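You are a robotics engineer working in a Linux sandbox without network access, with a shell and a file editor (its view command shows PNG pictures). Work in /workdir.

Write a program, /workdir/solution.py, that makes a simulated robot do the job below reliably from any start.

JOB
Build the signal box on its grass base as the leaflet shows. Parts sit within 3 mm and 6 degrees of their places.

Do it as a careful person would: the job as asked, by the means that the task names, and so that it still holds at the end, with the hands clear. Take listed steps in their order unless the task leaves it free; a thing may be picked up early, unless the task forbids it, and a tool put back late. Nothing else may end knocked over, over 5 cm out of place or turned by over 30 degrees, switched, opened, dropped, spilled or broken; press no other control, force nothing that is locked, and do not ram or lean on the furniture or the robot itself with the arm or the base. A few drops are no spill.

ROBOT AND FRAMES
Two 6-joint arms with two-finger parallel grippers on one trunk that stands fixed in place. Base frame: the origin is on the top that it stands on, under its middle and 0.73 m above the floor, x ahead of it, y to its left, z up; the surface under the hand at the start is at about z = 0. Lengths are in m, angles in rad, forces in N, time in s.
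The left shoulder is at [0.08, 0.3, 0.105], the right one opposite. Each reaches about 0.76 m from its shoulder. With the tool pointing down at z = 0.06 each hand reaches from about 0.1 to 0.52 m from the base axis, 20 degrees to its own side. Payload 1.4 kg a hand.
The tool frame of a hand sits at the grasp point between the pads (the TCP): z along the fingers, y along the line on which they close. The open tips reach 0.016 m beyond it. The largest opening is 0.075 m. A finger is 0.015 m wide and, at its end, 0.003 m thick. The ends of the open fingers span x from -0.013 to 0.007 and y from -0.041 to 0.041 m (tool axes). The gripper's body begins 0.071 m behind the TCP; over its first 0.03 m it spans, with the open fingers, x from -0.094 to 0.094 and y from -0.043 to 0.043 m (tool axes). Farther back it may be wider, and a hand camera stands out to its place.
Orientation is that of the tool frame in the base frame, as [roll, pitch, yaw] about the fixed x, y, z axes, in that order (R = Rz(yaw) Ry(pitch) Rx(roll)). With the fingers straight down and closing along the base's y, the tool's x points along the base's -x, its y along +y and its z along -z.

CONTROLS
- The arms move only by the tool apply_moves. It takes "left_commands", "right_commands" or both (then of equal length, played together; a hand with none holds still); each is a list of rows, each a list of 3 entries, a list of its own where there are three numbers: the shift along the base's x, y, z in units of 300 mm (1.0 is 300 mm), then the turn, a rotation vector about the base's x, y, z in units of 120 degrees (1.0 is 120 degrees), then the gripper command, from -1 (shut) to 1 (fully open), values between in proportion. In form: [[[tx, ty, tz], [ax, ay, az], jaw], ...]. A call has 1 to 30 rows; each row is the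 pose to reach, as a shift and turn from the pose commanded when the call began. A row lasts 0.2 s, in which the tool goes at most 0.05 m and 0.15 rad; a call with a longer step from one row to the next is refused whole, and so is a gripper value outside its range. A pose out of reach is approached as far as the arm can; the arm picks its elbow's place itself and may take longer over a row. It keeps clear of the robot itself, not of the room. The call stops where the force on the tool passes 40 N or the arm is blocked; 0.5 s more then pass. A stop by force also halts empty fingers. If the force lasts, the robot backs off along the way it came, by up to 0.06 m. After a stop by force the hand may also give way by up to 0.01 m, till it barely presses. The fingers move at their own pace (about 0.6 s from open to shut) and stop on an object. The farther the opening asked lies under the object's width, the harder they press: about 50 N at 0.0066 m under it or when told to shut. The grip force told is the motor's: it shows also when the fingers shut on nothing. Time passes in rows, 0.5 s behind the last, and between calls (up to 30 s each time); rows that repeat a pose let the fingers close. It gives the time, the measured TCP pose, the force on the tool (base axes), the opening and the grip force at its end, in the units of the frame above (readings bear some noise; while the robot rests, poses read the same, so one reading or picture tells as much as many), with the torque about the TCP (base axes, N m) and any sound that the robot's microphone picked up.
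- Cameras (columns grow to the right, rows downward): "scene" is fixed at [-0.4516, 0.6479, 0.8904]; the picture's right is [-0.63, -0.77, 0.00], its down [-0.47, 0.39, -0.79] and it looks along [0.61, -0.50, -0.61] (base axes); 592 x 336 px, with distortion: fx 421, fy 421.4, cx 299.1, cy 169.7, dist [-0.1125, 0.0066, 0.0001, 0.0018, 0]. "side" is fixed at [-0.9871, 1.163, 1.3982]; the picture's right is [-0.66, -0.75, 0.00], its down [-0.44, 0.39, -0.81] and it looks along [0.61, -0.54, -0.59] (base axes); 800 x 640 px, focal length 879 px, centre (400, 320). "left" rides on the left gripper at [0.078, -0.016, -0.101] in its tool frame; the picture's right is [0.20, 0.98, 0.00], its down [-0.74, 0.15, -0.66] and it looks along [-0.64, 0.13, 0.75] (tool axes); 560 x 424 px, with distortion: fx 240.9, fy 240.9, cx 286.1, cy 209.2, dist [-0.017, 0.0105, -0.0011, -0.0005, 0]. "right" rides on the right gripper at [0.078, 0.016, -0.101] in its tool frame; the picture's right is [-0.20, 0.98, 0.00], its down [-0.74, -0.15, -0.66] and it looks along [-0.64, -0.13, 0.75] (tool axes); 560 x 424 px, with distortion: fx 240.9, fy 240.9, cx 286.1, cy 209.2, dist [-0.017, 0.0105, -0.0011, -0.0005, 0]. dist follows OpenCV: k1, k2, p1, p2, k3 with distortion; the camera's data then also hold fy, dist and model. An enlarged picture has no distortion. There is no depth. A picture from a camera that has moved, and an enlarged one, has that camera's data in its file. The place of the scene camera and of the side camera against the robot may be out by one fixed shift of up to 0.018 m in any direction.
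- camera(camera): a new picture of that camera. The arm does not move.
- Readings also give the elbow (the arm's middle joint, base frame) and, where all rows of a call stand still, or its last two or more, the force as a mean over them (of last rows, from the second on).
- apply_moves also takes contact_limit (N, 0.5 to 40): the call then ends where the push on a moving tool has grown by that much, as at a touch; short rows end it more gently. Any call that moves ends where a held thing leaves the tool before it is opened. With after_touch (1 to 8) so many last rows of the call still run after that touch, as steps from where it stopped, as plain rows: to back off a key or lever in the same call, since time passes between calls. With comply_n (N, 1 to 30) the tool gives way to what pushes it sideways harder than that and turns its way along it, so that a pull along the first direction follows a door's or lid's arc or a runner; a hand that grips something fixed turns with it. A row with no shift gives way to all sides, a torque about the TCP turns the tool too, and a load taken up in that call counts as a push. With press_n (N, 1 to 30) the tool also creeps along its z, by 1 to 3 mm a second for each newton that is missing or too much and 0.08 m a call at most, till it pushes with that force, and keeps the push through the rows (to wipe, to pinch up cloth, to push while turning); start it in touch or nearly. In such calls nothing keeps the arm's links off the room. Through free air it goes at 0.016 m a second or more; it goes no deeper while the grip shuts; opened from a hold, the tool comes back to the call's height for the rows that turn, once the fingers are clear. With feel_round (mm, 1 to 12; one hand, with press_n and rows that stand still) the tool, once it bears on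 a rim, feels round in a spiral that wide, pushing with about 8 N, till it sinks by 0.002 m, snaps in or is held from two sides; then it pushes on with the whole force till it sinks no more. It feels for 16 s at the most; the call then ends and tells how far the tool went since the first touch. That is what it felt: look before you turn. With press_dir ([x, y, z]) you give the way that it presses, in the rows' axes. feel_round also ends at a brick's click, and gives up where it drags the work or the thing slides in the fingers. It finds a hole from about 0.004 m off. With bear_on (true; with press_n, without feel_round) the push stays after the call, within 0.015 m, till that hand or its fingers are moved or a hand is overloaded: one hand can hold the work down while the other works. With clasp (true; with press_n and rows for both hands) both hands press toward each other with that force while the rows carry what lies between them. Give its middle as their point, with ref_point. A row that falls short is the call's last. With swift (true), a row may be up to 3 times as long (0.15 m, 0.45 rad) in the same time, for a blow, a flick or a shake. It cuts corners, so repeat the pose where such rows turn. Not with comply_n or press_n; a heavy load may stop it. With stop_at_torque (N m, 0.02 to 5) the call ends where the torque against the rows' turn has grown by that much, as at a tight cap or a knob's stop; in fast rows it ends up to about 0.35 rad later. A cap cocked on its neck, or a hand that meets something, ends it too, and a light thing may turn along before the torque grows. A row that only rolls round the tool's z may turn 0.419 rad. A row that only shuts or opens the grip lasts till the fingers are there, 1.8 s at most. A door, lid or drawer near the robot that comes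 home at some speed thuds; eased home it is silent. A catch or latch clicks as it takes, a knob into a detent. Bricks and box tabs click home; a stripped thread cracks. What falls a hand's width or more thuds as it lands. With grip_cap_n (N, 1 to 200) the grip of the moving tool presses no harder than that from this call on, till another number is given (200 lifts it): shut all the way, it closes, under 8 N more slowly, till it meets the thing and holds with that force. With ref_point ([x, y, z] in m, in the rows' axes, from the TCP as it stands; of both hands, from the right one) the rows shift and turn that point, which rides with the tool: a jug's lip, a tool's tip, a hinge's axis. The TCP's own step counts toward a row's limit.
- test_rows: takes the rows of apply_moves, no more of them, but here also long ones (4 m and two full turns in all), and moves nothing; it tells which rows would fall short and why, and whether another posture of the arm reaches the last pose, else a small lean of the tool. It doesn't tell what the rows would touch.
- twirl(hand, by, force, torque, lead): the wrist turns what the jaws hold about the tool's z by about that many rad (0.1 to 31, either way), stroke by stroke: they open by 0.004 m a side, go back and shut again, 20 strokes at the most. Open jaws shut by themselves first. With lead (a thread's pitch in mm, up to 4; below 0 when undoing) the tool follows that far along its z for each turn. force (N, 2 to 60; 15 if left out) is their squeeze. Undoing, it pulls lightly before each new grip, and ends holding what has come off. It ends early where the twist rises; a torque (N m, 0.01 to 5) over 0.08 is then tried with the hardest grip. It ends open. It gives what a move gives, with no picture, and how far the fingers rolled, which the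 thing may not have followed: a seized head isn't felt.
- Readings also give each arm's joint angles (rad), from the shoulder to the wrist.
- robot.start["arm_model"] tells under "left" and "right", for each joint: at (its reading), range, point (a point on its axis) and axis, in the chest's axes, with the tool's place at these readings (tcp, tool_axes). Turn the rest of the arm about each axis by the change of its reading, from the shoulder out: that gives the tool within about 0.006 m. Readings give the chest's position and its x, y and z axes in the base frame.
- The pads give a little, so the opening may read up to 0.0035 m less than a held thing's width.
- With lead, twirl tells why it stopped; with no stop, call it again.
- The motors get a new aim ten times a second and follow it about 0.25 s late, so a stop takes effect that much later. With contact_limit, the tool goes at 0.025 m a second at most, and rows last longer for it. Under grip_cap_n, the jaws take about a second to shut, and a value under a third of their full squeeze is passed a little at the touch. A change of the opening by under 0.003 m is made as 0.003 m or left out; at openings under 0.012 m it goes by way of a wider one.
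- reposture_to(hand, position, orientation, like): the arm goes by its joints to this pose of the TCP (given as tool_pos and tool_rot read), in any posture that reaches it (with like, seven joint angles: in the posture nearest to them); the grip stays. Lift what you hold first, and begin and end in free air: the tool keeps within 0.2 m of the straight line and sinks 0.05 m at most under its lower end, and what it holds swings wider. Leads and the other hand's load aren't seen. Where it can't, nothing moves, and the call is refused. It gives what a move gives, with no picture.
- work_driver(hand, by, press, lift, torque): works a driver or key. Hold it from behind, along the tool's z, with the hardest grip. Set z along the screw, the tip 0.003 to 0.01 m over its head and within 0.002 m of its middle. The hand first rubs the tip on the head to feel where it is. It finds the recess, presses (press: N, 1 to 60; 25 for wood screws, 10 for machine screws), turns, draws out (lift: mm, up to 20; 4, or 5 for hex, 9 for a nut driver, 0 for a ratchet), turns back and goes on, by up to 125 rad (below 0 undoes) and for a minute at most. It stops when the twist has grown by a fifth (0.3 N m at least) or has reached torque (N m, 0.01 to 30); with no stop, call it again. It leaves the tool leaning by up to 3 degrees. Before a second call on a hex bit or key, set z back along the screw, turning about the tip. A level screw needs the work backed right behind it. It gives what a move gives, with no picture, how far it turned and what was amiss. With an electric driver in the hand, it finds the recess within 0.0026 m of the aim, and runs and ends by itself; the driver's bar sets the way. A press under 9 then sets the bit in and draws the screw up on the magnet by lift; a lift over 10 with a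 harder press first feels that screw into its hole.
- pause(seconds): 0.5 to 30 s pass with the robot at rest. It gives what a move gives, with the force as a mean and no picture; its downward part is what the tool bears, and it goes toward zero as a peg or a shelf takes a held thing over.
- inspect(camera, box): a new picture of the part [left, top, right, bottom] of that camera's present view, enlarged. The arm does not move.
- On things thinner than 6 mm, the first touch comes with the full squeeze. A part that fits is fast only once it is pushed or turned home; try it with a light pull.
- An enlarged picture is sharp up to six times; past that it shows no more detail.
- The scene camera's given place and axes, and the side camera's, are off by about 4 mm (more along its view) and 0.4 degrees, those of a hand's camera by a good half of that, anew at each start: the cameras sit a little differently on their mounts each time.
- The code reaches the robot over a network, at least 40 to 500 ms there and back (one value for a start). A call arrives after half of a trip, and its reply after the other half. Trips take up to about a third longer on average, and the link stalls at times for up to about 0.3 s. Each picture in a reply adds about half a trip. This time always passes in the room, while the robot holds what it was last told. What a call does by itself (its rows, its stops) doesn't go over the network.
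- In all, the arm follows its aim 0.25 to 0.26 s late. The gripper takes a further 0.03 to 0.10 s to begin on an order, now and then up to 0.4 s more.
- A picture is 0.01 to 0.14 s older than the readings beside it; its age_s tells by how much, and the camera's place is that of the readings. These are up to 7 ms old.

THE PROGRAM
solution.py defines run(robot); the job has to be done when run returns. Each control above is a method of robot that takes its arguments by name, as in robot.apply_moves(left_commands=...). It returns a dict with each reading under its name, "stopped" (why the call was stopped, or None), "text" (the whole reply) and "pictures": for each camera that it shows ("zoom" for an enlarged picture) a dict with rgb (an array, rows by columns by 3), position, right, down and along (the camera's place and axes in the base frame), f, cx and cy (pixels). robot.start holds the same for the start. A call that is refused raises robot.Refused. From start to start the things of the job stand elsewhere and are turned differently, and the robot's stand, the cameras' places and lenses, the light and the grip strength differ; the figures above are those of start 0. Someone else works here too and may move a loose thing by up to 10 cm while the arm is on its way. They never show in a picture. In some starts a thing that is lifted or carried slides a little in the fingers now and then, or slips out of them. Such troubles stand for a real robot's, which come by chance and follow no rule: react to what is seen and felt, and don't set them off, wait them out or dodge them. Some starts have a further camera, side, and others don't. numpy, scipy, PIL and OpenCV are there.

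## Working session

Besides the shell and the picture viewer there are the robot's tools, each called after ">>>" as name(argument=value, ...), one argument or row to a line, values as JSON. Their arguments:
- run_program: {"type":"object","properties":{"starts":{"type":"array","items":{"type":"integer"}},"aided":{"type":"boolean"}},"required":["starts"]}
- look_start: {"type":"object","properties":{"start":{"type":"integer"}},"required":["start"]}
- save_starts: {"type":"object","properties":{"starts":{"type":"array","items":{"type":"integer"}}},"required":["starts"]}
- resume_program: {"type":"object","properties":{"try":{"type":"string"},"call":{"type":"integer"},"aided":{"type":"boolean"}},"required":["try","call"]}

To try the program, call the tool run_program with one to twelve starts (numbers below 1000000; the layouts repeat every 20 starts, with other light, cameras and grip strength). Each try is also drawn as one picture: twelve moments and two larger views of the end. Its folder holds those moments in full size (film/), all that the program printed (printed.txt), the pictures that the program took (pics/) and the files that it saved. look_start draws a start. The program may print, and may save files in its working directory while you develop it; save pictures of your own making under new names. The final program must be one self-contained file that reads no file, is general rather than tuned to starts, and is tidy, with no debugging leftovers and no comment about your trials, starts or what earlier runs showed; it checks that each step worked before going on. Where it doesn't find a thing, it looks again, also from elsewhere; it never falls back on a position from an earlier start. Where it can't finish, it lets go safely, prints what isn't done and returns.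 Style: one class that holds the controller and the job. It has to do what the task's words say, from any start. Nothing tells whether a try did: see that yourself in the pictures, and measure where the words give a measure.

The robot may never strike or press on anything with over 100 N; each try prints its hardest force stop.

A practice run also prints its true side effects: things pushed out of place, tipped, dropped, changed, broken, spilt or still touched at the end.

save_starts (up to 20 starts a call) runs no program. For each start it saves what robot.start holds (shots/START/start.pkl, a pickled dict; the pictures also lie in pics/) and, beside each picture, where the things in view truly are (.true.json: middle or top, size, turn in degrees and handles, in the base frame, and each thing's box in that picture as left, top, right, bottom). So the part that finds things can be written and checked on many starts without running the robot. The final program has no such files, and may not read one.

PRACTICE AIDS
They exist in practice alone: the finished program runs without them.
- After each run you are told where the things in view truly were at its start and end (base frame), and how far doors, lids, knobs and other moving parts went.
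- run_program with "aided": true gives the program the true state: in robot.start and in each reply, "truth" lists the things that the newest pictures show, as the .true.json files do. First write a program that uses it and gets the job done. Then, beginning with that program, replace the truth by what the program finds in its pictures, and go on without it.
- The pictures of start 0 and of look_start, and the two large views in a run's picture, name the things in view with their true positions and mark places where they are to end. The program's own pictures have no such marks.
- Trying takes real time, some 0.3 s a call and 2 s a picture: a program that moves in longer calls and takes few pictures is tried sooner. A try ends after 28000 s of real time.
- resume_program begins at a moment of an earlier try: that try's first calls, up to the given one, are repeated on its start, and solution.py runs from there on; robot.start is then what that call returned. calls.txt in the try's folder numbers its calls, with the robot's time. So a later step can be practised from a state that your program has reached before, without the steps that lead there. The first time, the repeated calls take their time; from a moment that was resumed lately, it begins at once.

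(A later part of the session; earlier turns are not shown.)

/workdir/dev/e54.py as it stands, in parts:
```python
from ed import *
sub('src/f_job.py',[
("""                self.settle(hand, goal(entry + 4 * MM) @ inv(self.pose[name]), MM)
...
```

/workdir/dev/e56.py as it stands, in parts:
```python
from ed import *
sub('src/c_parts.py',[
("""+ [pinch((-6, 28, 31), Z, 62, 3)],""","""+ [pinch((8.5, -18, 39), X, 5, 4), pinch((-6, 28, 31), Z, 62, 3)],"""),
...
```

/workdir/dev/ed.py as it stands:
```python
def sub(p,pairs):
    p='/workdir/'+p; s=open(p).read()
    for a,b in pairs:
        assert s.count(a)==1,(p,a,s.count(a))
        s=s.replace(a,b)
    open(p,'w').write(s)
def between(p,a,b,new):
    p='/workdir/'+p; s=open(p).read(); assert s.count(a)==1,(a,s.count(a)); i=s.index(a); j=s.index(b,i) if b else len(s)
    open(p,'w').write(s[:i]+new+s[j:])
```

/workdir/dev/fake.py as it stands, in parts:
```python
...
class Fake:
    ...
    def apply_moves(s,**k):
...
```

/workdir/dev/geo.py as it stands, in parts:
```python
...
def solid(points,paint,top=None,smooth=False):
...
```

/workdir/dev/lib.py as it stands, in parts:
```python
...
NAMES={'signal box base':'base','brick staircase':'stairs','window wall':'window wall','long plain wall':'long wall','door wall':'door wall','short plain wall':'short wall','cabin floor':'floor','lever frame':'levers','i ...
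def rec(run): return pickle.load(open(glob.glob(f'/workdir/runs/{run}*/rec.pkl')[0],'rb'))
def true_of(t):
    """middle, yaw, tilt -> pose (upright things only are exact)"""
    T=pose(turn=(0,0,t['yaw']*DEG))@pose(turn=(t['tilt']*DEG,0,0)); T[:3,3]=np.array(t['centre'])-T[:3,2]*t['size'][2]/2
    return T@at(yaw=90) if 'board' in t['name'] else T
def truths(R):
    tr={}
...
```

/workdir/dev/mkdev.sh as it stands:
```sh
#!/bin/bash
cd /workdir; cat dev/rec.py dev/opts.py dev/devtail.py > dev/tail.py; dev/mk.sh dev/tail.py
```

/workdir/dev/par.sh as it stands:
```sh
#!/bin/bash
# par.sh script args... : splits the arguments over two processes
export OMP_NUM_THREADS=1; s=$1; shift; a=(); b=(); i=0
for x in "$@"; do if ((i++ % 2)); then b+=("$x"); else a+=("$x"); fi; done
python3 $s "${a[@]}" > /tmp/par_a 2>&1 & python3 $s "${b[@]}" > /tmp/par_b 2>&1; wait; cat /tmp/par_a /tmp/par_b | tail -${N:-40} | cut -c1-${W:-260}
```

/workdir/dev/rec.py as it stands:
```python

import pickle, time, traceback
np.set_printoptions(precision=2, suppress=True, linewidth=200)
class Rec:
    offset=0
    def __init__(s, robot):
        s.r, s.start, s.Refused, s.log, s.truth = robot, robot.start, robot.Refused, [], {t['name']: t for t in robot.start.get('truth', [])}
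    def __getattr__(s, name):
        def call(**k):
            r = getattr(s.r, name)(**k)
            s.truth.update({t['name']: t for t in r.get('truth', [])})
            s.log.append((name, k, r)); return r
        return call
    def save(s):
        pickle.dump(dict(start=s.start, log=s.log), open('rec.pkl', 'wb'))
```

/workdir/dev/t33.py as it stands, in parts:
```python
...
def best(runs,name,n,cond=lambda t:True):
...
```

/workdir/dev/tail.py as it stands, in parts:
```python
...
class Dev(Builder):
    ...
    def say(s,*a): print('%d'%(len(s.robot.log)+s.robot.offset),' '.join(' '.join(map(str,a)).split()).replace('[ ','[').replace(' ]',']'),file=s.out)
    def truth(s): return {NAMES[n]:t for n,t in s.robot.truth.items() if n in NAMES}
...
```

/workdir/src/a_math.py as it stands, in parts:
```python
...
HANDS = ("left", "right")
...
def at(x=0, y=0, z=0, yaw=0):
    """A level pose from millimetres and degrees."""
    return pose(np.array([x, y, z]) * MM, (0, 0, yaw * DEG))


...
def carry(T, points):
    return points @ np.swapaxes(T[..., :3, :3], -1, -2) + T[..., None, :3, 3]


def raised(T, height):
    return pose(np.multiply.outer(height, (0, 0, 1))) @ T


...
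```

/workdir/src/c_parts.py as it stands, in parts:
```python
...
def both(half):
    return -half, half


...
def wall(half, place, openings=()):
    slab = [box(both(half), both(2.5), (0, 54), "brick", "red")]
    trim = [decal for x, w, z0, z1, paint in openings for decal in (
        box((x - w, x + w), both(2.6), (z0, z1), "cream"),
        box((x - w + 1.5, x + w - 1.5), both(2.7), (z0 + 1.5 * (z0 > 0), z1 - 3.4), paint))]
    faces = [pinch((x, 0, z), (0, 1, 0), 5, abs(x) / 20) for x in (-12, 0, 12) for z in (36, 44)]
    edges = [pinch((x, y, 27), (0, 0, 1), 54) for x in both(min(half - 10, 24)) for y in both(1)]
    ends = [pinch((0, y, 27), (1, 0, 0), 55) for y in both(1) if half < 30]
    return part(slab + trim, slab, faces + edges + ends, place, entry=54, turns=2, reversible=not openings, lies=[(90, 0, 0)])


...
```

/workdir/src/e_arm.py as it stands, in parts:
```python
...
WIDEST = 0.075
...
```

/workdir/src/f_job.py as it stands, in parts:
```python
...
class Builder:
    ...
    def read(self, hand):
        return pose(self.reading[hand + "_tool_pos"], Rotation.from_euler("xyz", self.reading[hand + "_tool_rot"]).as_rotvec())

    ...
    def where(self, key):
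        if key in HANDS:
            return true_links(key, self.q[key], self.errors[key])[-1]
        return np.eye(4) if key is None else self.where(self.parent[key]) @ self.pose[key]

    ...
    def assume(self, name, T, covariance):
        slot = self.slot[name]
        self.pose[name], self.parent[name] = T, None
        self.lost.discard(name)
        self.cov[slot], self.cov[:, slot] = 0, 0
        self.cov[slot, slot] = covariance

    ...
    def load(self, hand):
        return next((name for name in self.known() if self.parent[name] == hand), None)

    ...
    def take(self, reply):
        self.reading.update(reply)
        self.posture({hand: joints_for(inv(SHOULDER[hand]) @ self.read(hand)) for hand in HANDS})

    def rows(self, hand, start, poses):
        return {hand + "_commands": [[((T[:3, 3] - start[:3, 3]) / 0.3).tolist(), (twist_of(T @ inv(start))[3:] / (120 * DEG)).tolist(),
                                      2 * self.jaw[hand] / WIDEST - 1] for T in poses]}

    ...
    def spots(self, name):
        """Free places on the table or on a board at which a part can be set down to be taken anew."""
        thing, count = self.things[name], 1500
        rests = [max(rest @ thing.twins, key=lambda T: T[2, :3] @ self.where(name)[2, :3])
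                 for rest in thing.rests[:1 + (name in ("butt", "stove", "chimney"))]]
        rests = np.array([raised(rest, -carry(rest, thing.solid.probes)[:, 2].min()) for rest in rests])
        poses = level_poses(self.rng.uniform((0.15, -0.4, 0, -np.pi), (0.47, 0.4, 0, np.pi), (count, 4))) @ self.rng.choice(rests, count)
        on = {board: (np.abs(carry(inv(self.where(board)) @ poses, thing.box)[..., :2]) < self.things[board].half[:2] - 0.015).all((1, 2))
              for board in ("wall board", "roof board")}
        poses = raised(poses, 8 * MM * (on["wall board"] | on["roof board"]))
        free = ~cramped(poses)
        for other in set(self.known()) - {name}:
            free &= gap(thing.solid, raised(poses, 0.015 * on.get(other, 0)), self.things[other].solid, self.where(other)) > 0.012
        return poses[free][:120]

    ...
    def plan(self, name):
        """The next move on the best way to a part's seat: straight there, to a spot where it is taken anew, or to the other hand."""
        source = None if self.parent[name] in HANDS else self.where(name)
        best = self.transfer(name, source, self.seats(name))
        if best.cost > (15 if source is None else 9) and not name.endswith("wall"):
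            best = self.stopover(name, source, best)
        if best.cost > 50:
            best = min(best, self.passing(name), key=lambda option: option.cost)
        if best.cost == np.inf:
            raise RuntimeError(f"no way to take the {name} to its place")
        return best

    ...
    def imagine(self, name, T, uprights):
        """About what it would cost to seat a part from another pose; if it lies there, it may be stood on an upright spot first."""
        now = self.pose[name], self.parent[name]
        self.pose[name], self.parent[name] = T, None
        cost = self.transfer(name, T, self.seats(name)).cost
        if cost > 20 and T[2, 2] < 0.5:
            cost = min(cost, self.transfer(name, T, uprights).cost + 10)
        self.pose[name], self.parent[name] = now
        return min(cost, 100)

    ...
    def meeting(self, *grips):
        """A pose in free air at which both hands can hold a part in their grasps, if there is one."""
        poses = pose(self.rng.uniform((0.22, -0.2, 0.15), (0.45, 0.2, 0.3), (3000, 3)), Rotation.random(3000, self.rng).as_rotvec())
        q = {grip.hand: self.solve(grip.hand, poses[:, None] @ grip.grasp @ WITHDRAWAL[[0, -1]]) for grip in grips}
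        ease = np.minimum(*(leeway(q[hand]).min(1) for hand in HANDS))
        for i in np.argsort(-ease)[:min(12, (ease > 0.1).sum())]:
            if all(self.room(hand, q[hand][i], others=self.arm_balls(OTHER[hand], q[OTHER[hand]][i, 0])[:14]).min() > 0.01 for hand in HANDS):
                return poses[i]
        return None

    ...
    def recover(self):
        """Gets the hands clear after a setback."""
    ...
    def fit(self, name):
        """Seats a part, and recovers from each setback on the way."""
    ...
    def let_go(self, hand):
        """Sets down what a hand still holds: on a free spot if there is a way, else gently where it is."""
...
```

```bash
cd /workdir/dev; cat > e57.py <<'E'
from ed import *
sub('src/f_job.py',[
("""        rests = [max(rest @ thing.twins, key=lambda T: T[2, :3] @ self.where(name)[2, :3])
                 for rest in thing.rests[:1 + (name in ("butt", "stove", "chimney"))]]
        rests = np.array([raised(rest, -carry(rest, thing.solid.probes)[:, 2].min()) for rest in rests])
""","""        up, rests = self.where(name)[2, :3], [] if name.endswith("wall") else [np.eye(4)]
        if len(thing.rests) > 1 and (up[2] < 0.9 or not rests):
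            rests.append(max((thing.rests[1:, None] @ thing.twins).reshape(-1, 4, 4), key=lambda rest: rest[2, :3] @ up))
        rests = np.array([raised(rest, -carry(rest, thing.solid.probes)[:, 2].min()) for rest in rests])
"""),
("""        if best.cost > (15 if source is None else 9) and not name.endswith("wall"):""","""        if best.cost > (15 if source is None else 9):"""),
("""        if cost > 20 and T[2, 2] < 0.5:""","""        if cost > 20 and T[2, 2] < 0.5 and len(uprights):"""),
("""(0.45, 0.2, 0.3), (3000, 3)), Rotation.random(3000, self.rng)""","""(0.45, 0.2, 0.3), (8000, 3)), Rotation.random(8000, self.rng)"""),
("""[:min(12, (ease > 0.1).sum())]""","""[:min(25, (ease > 0.1).sum())]"""),
])
sub('src/c_parts.py',[
("""for x in both(min(half - 10, 24)) for y in both(1)]""","""for x in both(half - 10) + both(0.6 * half) for y in both(1)]"""),
])
E
python3 e57.py;  N=20 W=600 ./par.sh t36.py 10:long,wind,short,door 11:long,wind,short,door 16:long,wind,short,door 19:long,wind,short,door 7:lev,long 3:long,lev
```

```text
10 shor:r44H. long:r45H. door:r43H. door:r43H. wind:l43H. wind:r45H. 93s
16 shor:l46H. long:r44H. door:r43H. door:l105Sl43H. wind:r44H. wind:l43H. 112s
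7 long:l43H. leve:r50H. 19s
11 shor:r44H. long:l43H. door:l43H. door:r105H. wind:l45H. wind:r44H. 84s
19 shor:l105Sr45H. long:l43H. door:l105Sl45H. door:r43H. wind:l46H. wind:r43H. 76s
3 long:r44H. leve:l48H. 16s
```

```bash
cd /workdir/dev; cp opts_main.py opts_main.bak 2>/dev/null; cat > opts_drop.py <<'E'
CHEAT=False; VERBOSE=True; RESUME=None; TRACE=('seek','recover','refind','pick','put','hand_over','fit','survey','plan')
def main(b):
    drops=set(DROPS or b.kit); P=b.play; A=b.approach; st={}; rng=np.random.default_rng(int(abs(b.robot.start['left_ft_force'][0])*100+abs(b.robot.start['right_ft_force'][1])*1000))
    def approach(hand,*a):
        st['on']=b.load(hand) in drops
        try: return A(hand,*a)
        finally: st['on']=False
    def play(hand,poses,**o):
        if st.get('on') and len(poses)>12:
            st['on']=False; name=b.load(hand); drops.discard(name); k=int(rng.integers(5,min(len(poses),16))); rows=b.rows(hand,b.read(hand),list(poses[:k])+[poses[k-1]]*6)
            for r in rows[hand+'_commands'][k-3:k+1]: r[2]=min(1,2*(b.width[hand]+.02)/WIDEST-1)
            b.take(b.robot.apply_moves(**rows)); t=b.truth().get(name); b.say('DROP',name,'row',k,'hand z %.3f'%b.where(hand)[2,3],t and (t['centre'],t['yaw'],t['tilt']))
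            return P(hand,[b.read(hand)]*3)
        return P(hand,poses,**o)
    b.play=play; b.approach=approach
    for name in ONLY or list(b.kit)[1:]:
        try: b.fit(name)
        except (RuntimeError,b.robot.Refused) as e:
            b.say('FAILED',name,e)
            for h in HANDS:
                with suppress(RuntimeError): b.recover(); b.load(h) and b.let_go(h)
            b.ground=0
            if name in b.lost: b.assume(name,at(900,900),0)
            b.misses[name]=0
            if name in('floor','cabin','roof'): break
DROPS=None; ONLY=None
E
cp opts_drop.py opts.py; python3 - <<'E'
from ed import *
sub('dev/rec.py',[("s.log.append((name, k, r)); return r","s.log.append((name, k, pack(r))); return r"),
("class Rec:","""def pack(r):
    return dict(r,pictures={c:dict(p,rgb=cv2.imencode('.jpg',p['rgb'][...,::-1],[cv2.IMWRITE_JPEG_QUALITY,97,cv2.IMWRITE_JPEG_SAMPLING_FACTOR,cv2.IMWRITE_JPEG_SAMPLING_FACTOR_444])[1]) for c,p in r['pictures'].items()}) if r.get('pictures') else r
class Rec:""")])
sub('dev/lib.py',[("def rec(run): return pickle.load(open(glob.glob(f'/workdir/runs/{run}*/rec.pkl')[0],'rb'))","""def rec(run):
    R=pickle.load(open(glob.glob(f'/workdir/runs/{run}*/rec.pkl')[0],'rb'))
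    for n,k,r in R['log']:
        for p in (r.get('pictures') or {}).values():
            if p['rgb'].ndim<3: p['rgb']=cv2.imdecode(p['rgb'],1)[...,::-1].copy()
    return R""")])
E
./mkdev.sh
```

```text
1914 solution.py
```

>>> run_program(
  starts=[145,148,149,157],
  aided=true,
)

```text
start 145: the program ran to its end; ended at 3066 s after 1175 calls; force stops 0; side effects: none; picture: runs/036_start145/film.png
truly, at the start (base frame, m): signal box base middle [0.332, -0.047, 0.035], turned 156.0 degrees; brick staircase middle [0.402, -0.403, 0.047], turned -91.0 degrees; window wall middle [0.389, 0.287, 0.035], turned -90.0 degrees; long plain wall middle [0.442, 0.287, 0.035], turned -90.0 degrees; door wall middle [0.414, 0.193, 0.035], turned 0.0 degrees; short plain wall middle [0.414, 0.143, 0.035], turned 0.0 degrees; cabin floor middle [0.262, 0.277, 0.025], turned -87.0 degrees; lever frame middle [0.312, 0.157, 0.023], turned -96.0 degrees; iron stove middle [0.234, 0.155, 0.025], turned -90.0 degrees; glazed cabin middle [0.405, -0.234, 0.03], turned -39.0 degrees; slate roof middle [0.245, -0.258, 0.028], turned 5.0 degrees; brick chimney middle [0.364, -0.47, 0.007], turned 132.0 degrees; water butt middle [0.198, -0.392, 0.021], turned 148.0 degrees; signal box wall board middle [0.334, 0.235, 0.013], turned -90.0 degrees; signal box roof board middle [0.333, -0.314, 0.013], turned -91.0 degrees; signal box leaflet middle [0.618, 0.048, 0.133], turned -94.0 degrees
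truly, at the end (base frame, m): signal box base middle [0.331, -0.045, 0.035], turned 157.0 degrees; brick staircase middle [0.262, -0.006, 0.055], turned 157.0 degrees; window wall middle [0.344, -0.016, 0.043], turned -23.0 degrees; long plain wall middle [0.425, 0.29, 0.024], turned -88.0 degrees; door wall middle [0.381, -0.067, 0.043], turned -113.0 degrees; short plain wall middle [0.281, -0.024, 0.043], turned -113.0 degrees; cabin floor middle [0.33, -0.046, 0.082], turned 160.0 degrees; lever frame middle [0.343, -0.033, 0.093], turned -20.0 degrees; iron stove middle [0.292, -0.047, 0.095], turned -58.0 degrees; glazed cabin middle [0.33, -0.045, 0.096], turned 160.0 degrees; slate roof middle [0.33, -0.045, 0.133], turned 160.0 degrees; brick chimney middle [0.296, -0.033, 0.158], turned -110.0 degrees; water butt middle [0.416, -0.056, 0.029], turned 137.0 degrees; signal box wall board middle [0.334, 0.235, 0.013], turned -90.0 degrees; signal box leaflet middle [0.618, 0.048, 0.133], turned -94.0 degrees; signal box roof board middle [0.333, -0.314, 0.013], turned -91.0 degrees
cpu 470 BAD 3 [(0.9, 0, 180, 'butt'), (379.5, 65, 90, 'long wall')] ['the butt has slipped out of the fingers', 'no way to take the butt to its place', 'no way to take the butt to its place', 'no way to take the butt to its place', 'the butt is not where it was', 'the stairs has slipped out of the fingers']

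start 148: the program ran to its end; ended at 3685 s after 1891 calls; force stops 0; side effects: none; picture: runs/036_start148/film.png
truly, at the start (base frame, m): signal box base middle [0.244, -0.049, 0.035], turned -35.0 degrees; brick staircase middle [0.396, -0.405, 0.047], turned -89.0 degrees; window wall middle [0.389, 0.287, 0.035], turned -90.0 degrees; long plain wall middle [0.442, 0.287, 0.035], turned -90.0 degrees; door wall middle [0.414, 0.193, 0.035], turned 0.0 degrees; short plain wall middle [0.414, 0.143, 0.035], turned 0.0 degrees; cabin floor middle [0.262, 0.277, 0.025], turned -87.0 degrees; lever frame middle [0.312, 0.157, 0.023], turned -96.0 degrees; iron stove middle [0.157, 0.175, 0.017], turned 71.0 degrees; glazed cabin middle [0.398, -0.275, 0.03], turned -92.0 degrees; slate roof middle [0.251, -0.281, 0.028], turned -85.0 degrees; brick chimney middle [0.277, -0.423, 0.027], turned -111.0 degrees; water butt middle [0.132, -0.456, 0.013], turned -122.0 degrees; signal box roof board middle [0.324, -0.319, 0.013], turned -89.0 degrees; signal box wall board middle [0.334, 0.235, 0.013], turned -90.0 degrees; signal box leaflet middle [0.609, -0.1, 0.133], turned -91.0 degrees
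truly, at the end (base frame, m): signal box base middle [0.243, -0.049, 0.035], turned -35.0 degrees; brick staircase middle [0.303, -0.102, 0.055], turned -35.0 degrees; window wall middle [0.225, -0.074, 0.043], turned 145.0 degrees; long plain wall middle [0.261, -0.023, 0.043], turned -35.0 degrees; cabin floor middle [0.243, -0.049, 0.082], turned -35.0 degrees; lever frame middle [0.227, -0.059, 0.093], turned -35.0 degrees; iron stove middle [0.28, -0.058, 0.095], turned -165.0 degrees; glazed cabin middle [0.38, -0.237, 0.046], turned 123.0 degrees; slate roof middle [0.251, -0.281, 0.028], turned -85.0 degrees; brick chimney middle [0.277, -0.423, 0.027], turned -111.0 degrees; water butt middle [0.164, -0.019, 0.029], turned 152.0 degrees; signal box roof board middle [0.323, -0.319, 0.013], turned -89.0 degrees; signal box wall board middle [0.334, 0.235, 0.013], turned -90.0 degrees; signal box leaflet middle [0.609, -0.1, 0.133], turned -91.0 degrees
cpu 739 BAD 5 [(1.6, 0, 180, 'butt'), (0.5, 0, 180, 'short wall')] ['the butt has slipped out of the fingers', 'no way to take the butt to its place', 'no way to take the butt to its place', 'no way to take the butt to its place', 'no way to take the butt to its place', 'no way to take the butt to its place']

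start 149: the program ran to its end; ended at 2790 s after 1327 calls; force stops 0; side effects: none; picture: runs/036_start149/film.png
truly, at the start (base frame, m): signal box base middle [0.315, 0.061, 0.035], turned -170.0 degrees; brick staircase middle [0.404, -0.303, 0.047], turned -90.0 degrees; window wall middle [0.385, 0.395, 0.035], turned -88.0 degrees; long plain wall middle [0.438, 0.396, 0.035], turned -88.0 degrees; door wall middle [0.413, 0.302, 0.035], turned 2.0 degrees; short plain wall middle [0.415, 0.252, 0.035], turned 2.0 degrees; cabin floor middle [0.259, 0.381, 0.025], turned -85.0 degrees; lever frame middle [0.313, 0.262, 0.023], turned -94.0 degrees; iron stove middle [0.235, 0.258, 0.025], turned -88.0 degrees; glazed cabin middle [0.409, -0.173, 0.03], turned -93.0 degrees; slate roof middle [0.279, -0.205, 0.028], turned 6.0 degrees; brick chimney middle [0.353, -0.374, 0.007], turned -47.0 degrees; water butt middle [0.256, -0.329, 0.021], turned 88.0 degrees; signal box wall board middle [0.332, 0.341, 0.013], turned -88.0 degrees; signal box roof board middle [0.334, -0.215, 0.013], turned -90.0 degrees; signal box leaflet middle [0.613, 0.058, 0.133], turned -88.0 degrees
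truly, at the end (base frame, m): signal box base middle [0.309, 0.059, 0.035], turned -171.0 degrees; brick staircase middle [0.23, 0.055, 0.055], turned -171.0 degrees; window wall middle [0.305, 0.09, 0.043], turned 9.0 degrees; long plain wall middle [0.402, 0.336, 0.019], turned -178.0 degrees; door wall middle [0.364, 0.068, 0.043], turned -81.0 degrees; short plain wall middle [0.255, 0.05, 0.043], turned -171.0 degrees; cabin floor middle [0.31, 0.059, 0.082], turned -172.0 degrees; lever frame middle [0.315, 0.077, 0.093], turned -172.0 degrees; iron stove middle [0.276, 0.04, 0.095], turned 13.0 degrees; glazed cabin middle [0.31, 0.06, 0.097], turned -172.0 degrees; slate roof middle [0.31, 0.06, 0.134], turned -172.0 degrees; brick chimney middle [0.275, 0.055, 0.159], turned 8.0 degrees; water butt middle [0.386, 0.095, 0.029], turned 75.0 degrees; signal box roof board middle [0.334, -0.215, 0.013], turned -90.0 degrees; signal box wall board middle [0.332, 0.34, 0.013], turned -88.0 degrees; signal box leaflet middle [0.615, 0.058, 0.133], turned -88.0 degrees
cpu 452 BAD 2 [(0.8, 90, 90, 'short wall'), (321.2, 7, 70, 'long wall')] ['the butt has slipped out of the fingers', 'no way to take the butt to its place', 'no way to take the butt to its place', 'the butt has slipped out of the fingers', 'the butt has slipped out of the fingers', 'the stairs has slipped out of the fingers']

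start 157: the program ran to its end; ended at 2572 s after 1298 calls; force stops 0; side effects: none; picture: runs/036_start157/film.png
truly, at the start (base frame, m): signal box base middle [0.369, 0.175, 0.035], turned 178.0 degrees; brick staircase middle [0.41, -0.202, 0.047], turned -89.0 degrees; window wall middle [0.389, 0.49, 0.035], turned -93.0 degrees; long plain wall middle [0.442, 0.488, 0.035], turned -93.0 degrees; door wall middle [0.41, 0.395, 0.035], turned -3.0 degrees; short plain wall middle [0.408, 0.345, 0.035], turned -3.0 degrees; cabin floor middle [0.262, 0.486, 0.025], turned -90.0 degrees; lever frame middle [0.306, 0.364, 0.023], turned -99.0 degrees; iron stove middle [0.228, 0.366, 0.025], turned -93.0 degrees; glazed cabin middle [0.416, -0.003, 0.03], turned -7.0 degrees; slate roof middle [0.261, -0.135, 0.028], turned -109.0 degrees; brick chimney middle [0.425, -0.259, 0.007], turned -159.0 degrees; water butt middle [0.228, -0.29, 0.013], turned 170.0 degrees; signal box wall board middle [0.332, 0.441, 0.013], turned -93.0 degrees; signal box roof board middle [0.338, -0.115, 0.013], turned -89.0 degrees; signal box leaflet middle [0.622, 0.143, 0.133], turned -87.0 degrees
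truly, at the end (base frame, m): signal box base middle [0.365, 0.179, 0.035], turned 180.0 degrees; brick staircase middle [0.286, 0.188, 0.055], turned 180.0 degrees; window wall middle [0.365, 0.209, 0.043], turned 180.0 degrees; long plain wall middle [0.365, 0.147, 0.043], turned 180.0 degrees; door wall middle [0.42, 0.178, 0.044], turned 169.0 degrees; short plain wall middle [0.31, 0.179, 0.043], turned 90.0 degrees; cabin floor middle [0.365, 0.178, 0.082], turned 179.0 degrees; lever frame middle [0.373, 0.195, 0.094], turned 179.0 degrees; iron stove middle [0.329, 0.165, 0.095], turned 76.0 degrees; glazed cabin middle [0.365, 0.179, 0.097], turned 179.0 degrees; slate roof middle [0.365, 0.179, 0.134], turned 179.0 degrees; brick chimney middle [0.329, 0.18, 0.158], turned -91.0 degrees; water butt middle [0.447, 0.201, 0.029], turned -176.0 degrees; signal box wall board middle [0.332, 0.441, 0.013], turned -93.0 degrees; signal box leaflet middle [0.622, 0.143, 0.133], turned -87.0 degrees; signal box roof board middle [0.338, -0.115, 0.013], turned -89.0 degrees
cpu 473 BAD 2 [(0.7, 0, 180, 'long wall'), (1.5, 79, 90, 'door wall')] ['the butt has slipped out of the fingers', 'the stairs has slipped out of the fingers', 'the short wall has slipped out of the fingers', 'the long wall has slipped out of the fingers', 'the door wall has slipped out of the fingers', 'the window wall has slipped out of the fingers']
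```

```bash
cd /workdir; ls; wc -l src/*.py; ls runs | tail -20; cat dev/mk.sh dev/mkdev.sh; cat dev/opts.py
```

```text
__pycache__
dev
lst.py
lst.txt
pics
runs
shots
solution.py
src
start0
    78 src/a_math.py
    39 src/b_col.py
   133 src/b_geo.py
   127 src/c_parts.py
   284 src/d_vis.py
   142 src/e_arm.py
   979 src/f_job.py
  1782 total
034_start135
034_start136
034_start138
034_start139
035_start123
035_start124
035_start125
035_start126
035_start129
035_start130
035_start132
035_start133
035_start134
035_start135
035_start137
035_start51
036_start145
036_start148
036_start149
036_start157
#!/bin/bash
# usage: mk.sh tail.py  -> solution.py
cd /workdir; cat src/a_math.py src/b_col.py src/b_geo.py src/c_parts.py src/d_vis.py src/e_arm.py src/f_job.py $1 > solution.py; python3 -m py_compile solution.py && wc -l solution.py
#!/bin/bash
cd /workdir; cat dev/rec.py dev/opts.py dev/devtail.py > dev/tail.py; dev/mk.sh dev/tail.py
CHEAT=False; VERBOSE=True; RESUME=None; TRACE=('seek','recover','refind','pick','put','hand_over','fit','survey','plan')
def main(b):
    drops=set(DROPS or b.kit); P=b.play; A=b.approach; st={}; rng=np.random.default_rng(int(abs(b.robot.start['left_ft_force'][0])*100+abs(b.robot.start['right_ft_force'][1])*1000))
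    def approach(hand,*a):
        st['on']=b.load(hand) in drops
        try: return A(hand,*a)
        finally: st['on']=False
    def play(hand,poses,**o):
        if st.get('on') and len(poses)>12:
            st['on']=False; name=b.load(hand); drops.discard(name); k=int(rng.integers(5,min(len(poses),16))); rows=b.rows(hand,b.read(hand),list(poses[:k])+[poses[k-1]]*6)
            for r in rows[hand+'_commands'][k-3:k+1]: r[2]=min(1,2*(b.width[hand]+.02)/WIDEST-1)
            b.take(b.robot.apply_moves(**rows)); t=b.truth().get(name); b.say('DROP',name,'row',k,'hand z %.3f'%b.where(hand)[2,3],t and (t['centre'],t['yaw'],t['tilt']))
            return P(hand,[b.read(hand)]*3)
        return P(hand,poses,**o)
    b.play=play; b.approach=approach
    for name in ONLY or list(b.kit)[1:]:
        try: b.fit(name)
        except (RuntimeError,b.robot.Refused) as e:
            b.say('FAILED',name,e)
            for h in HANDS:
                with suppress(RuntimeError): b.recover(); b.load(h) and b.let_go(h)
            b.ground=0
            if name in b.lost: b.assume(name,at(900,900),0)
            b.misses[name]=0
            if name in('floor','cabin','roof'): break
DROPS=None; ONLY=None
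```

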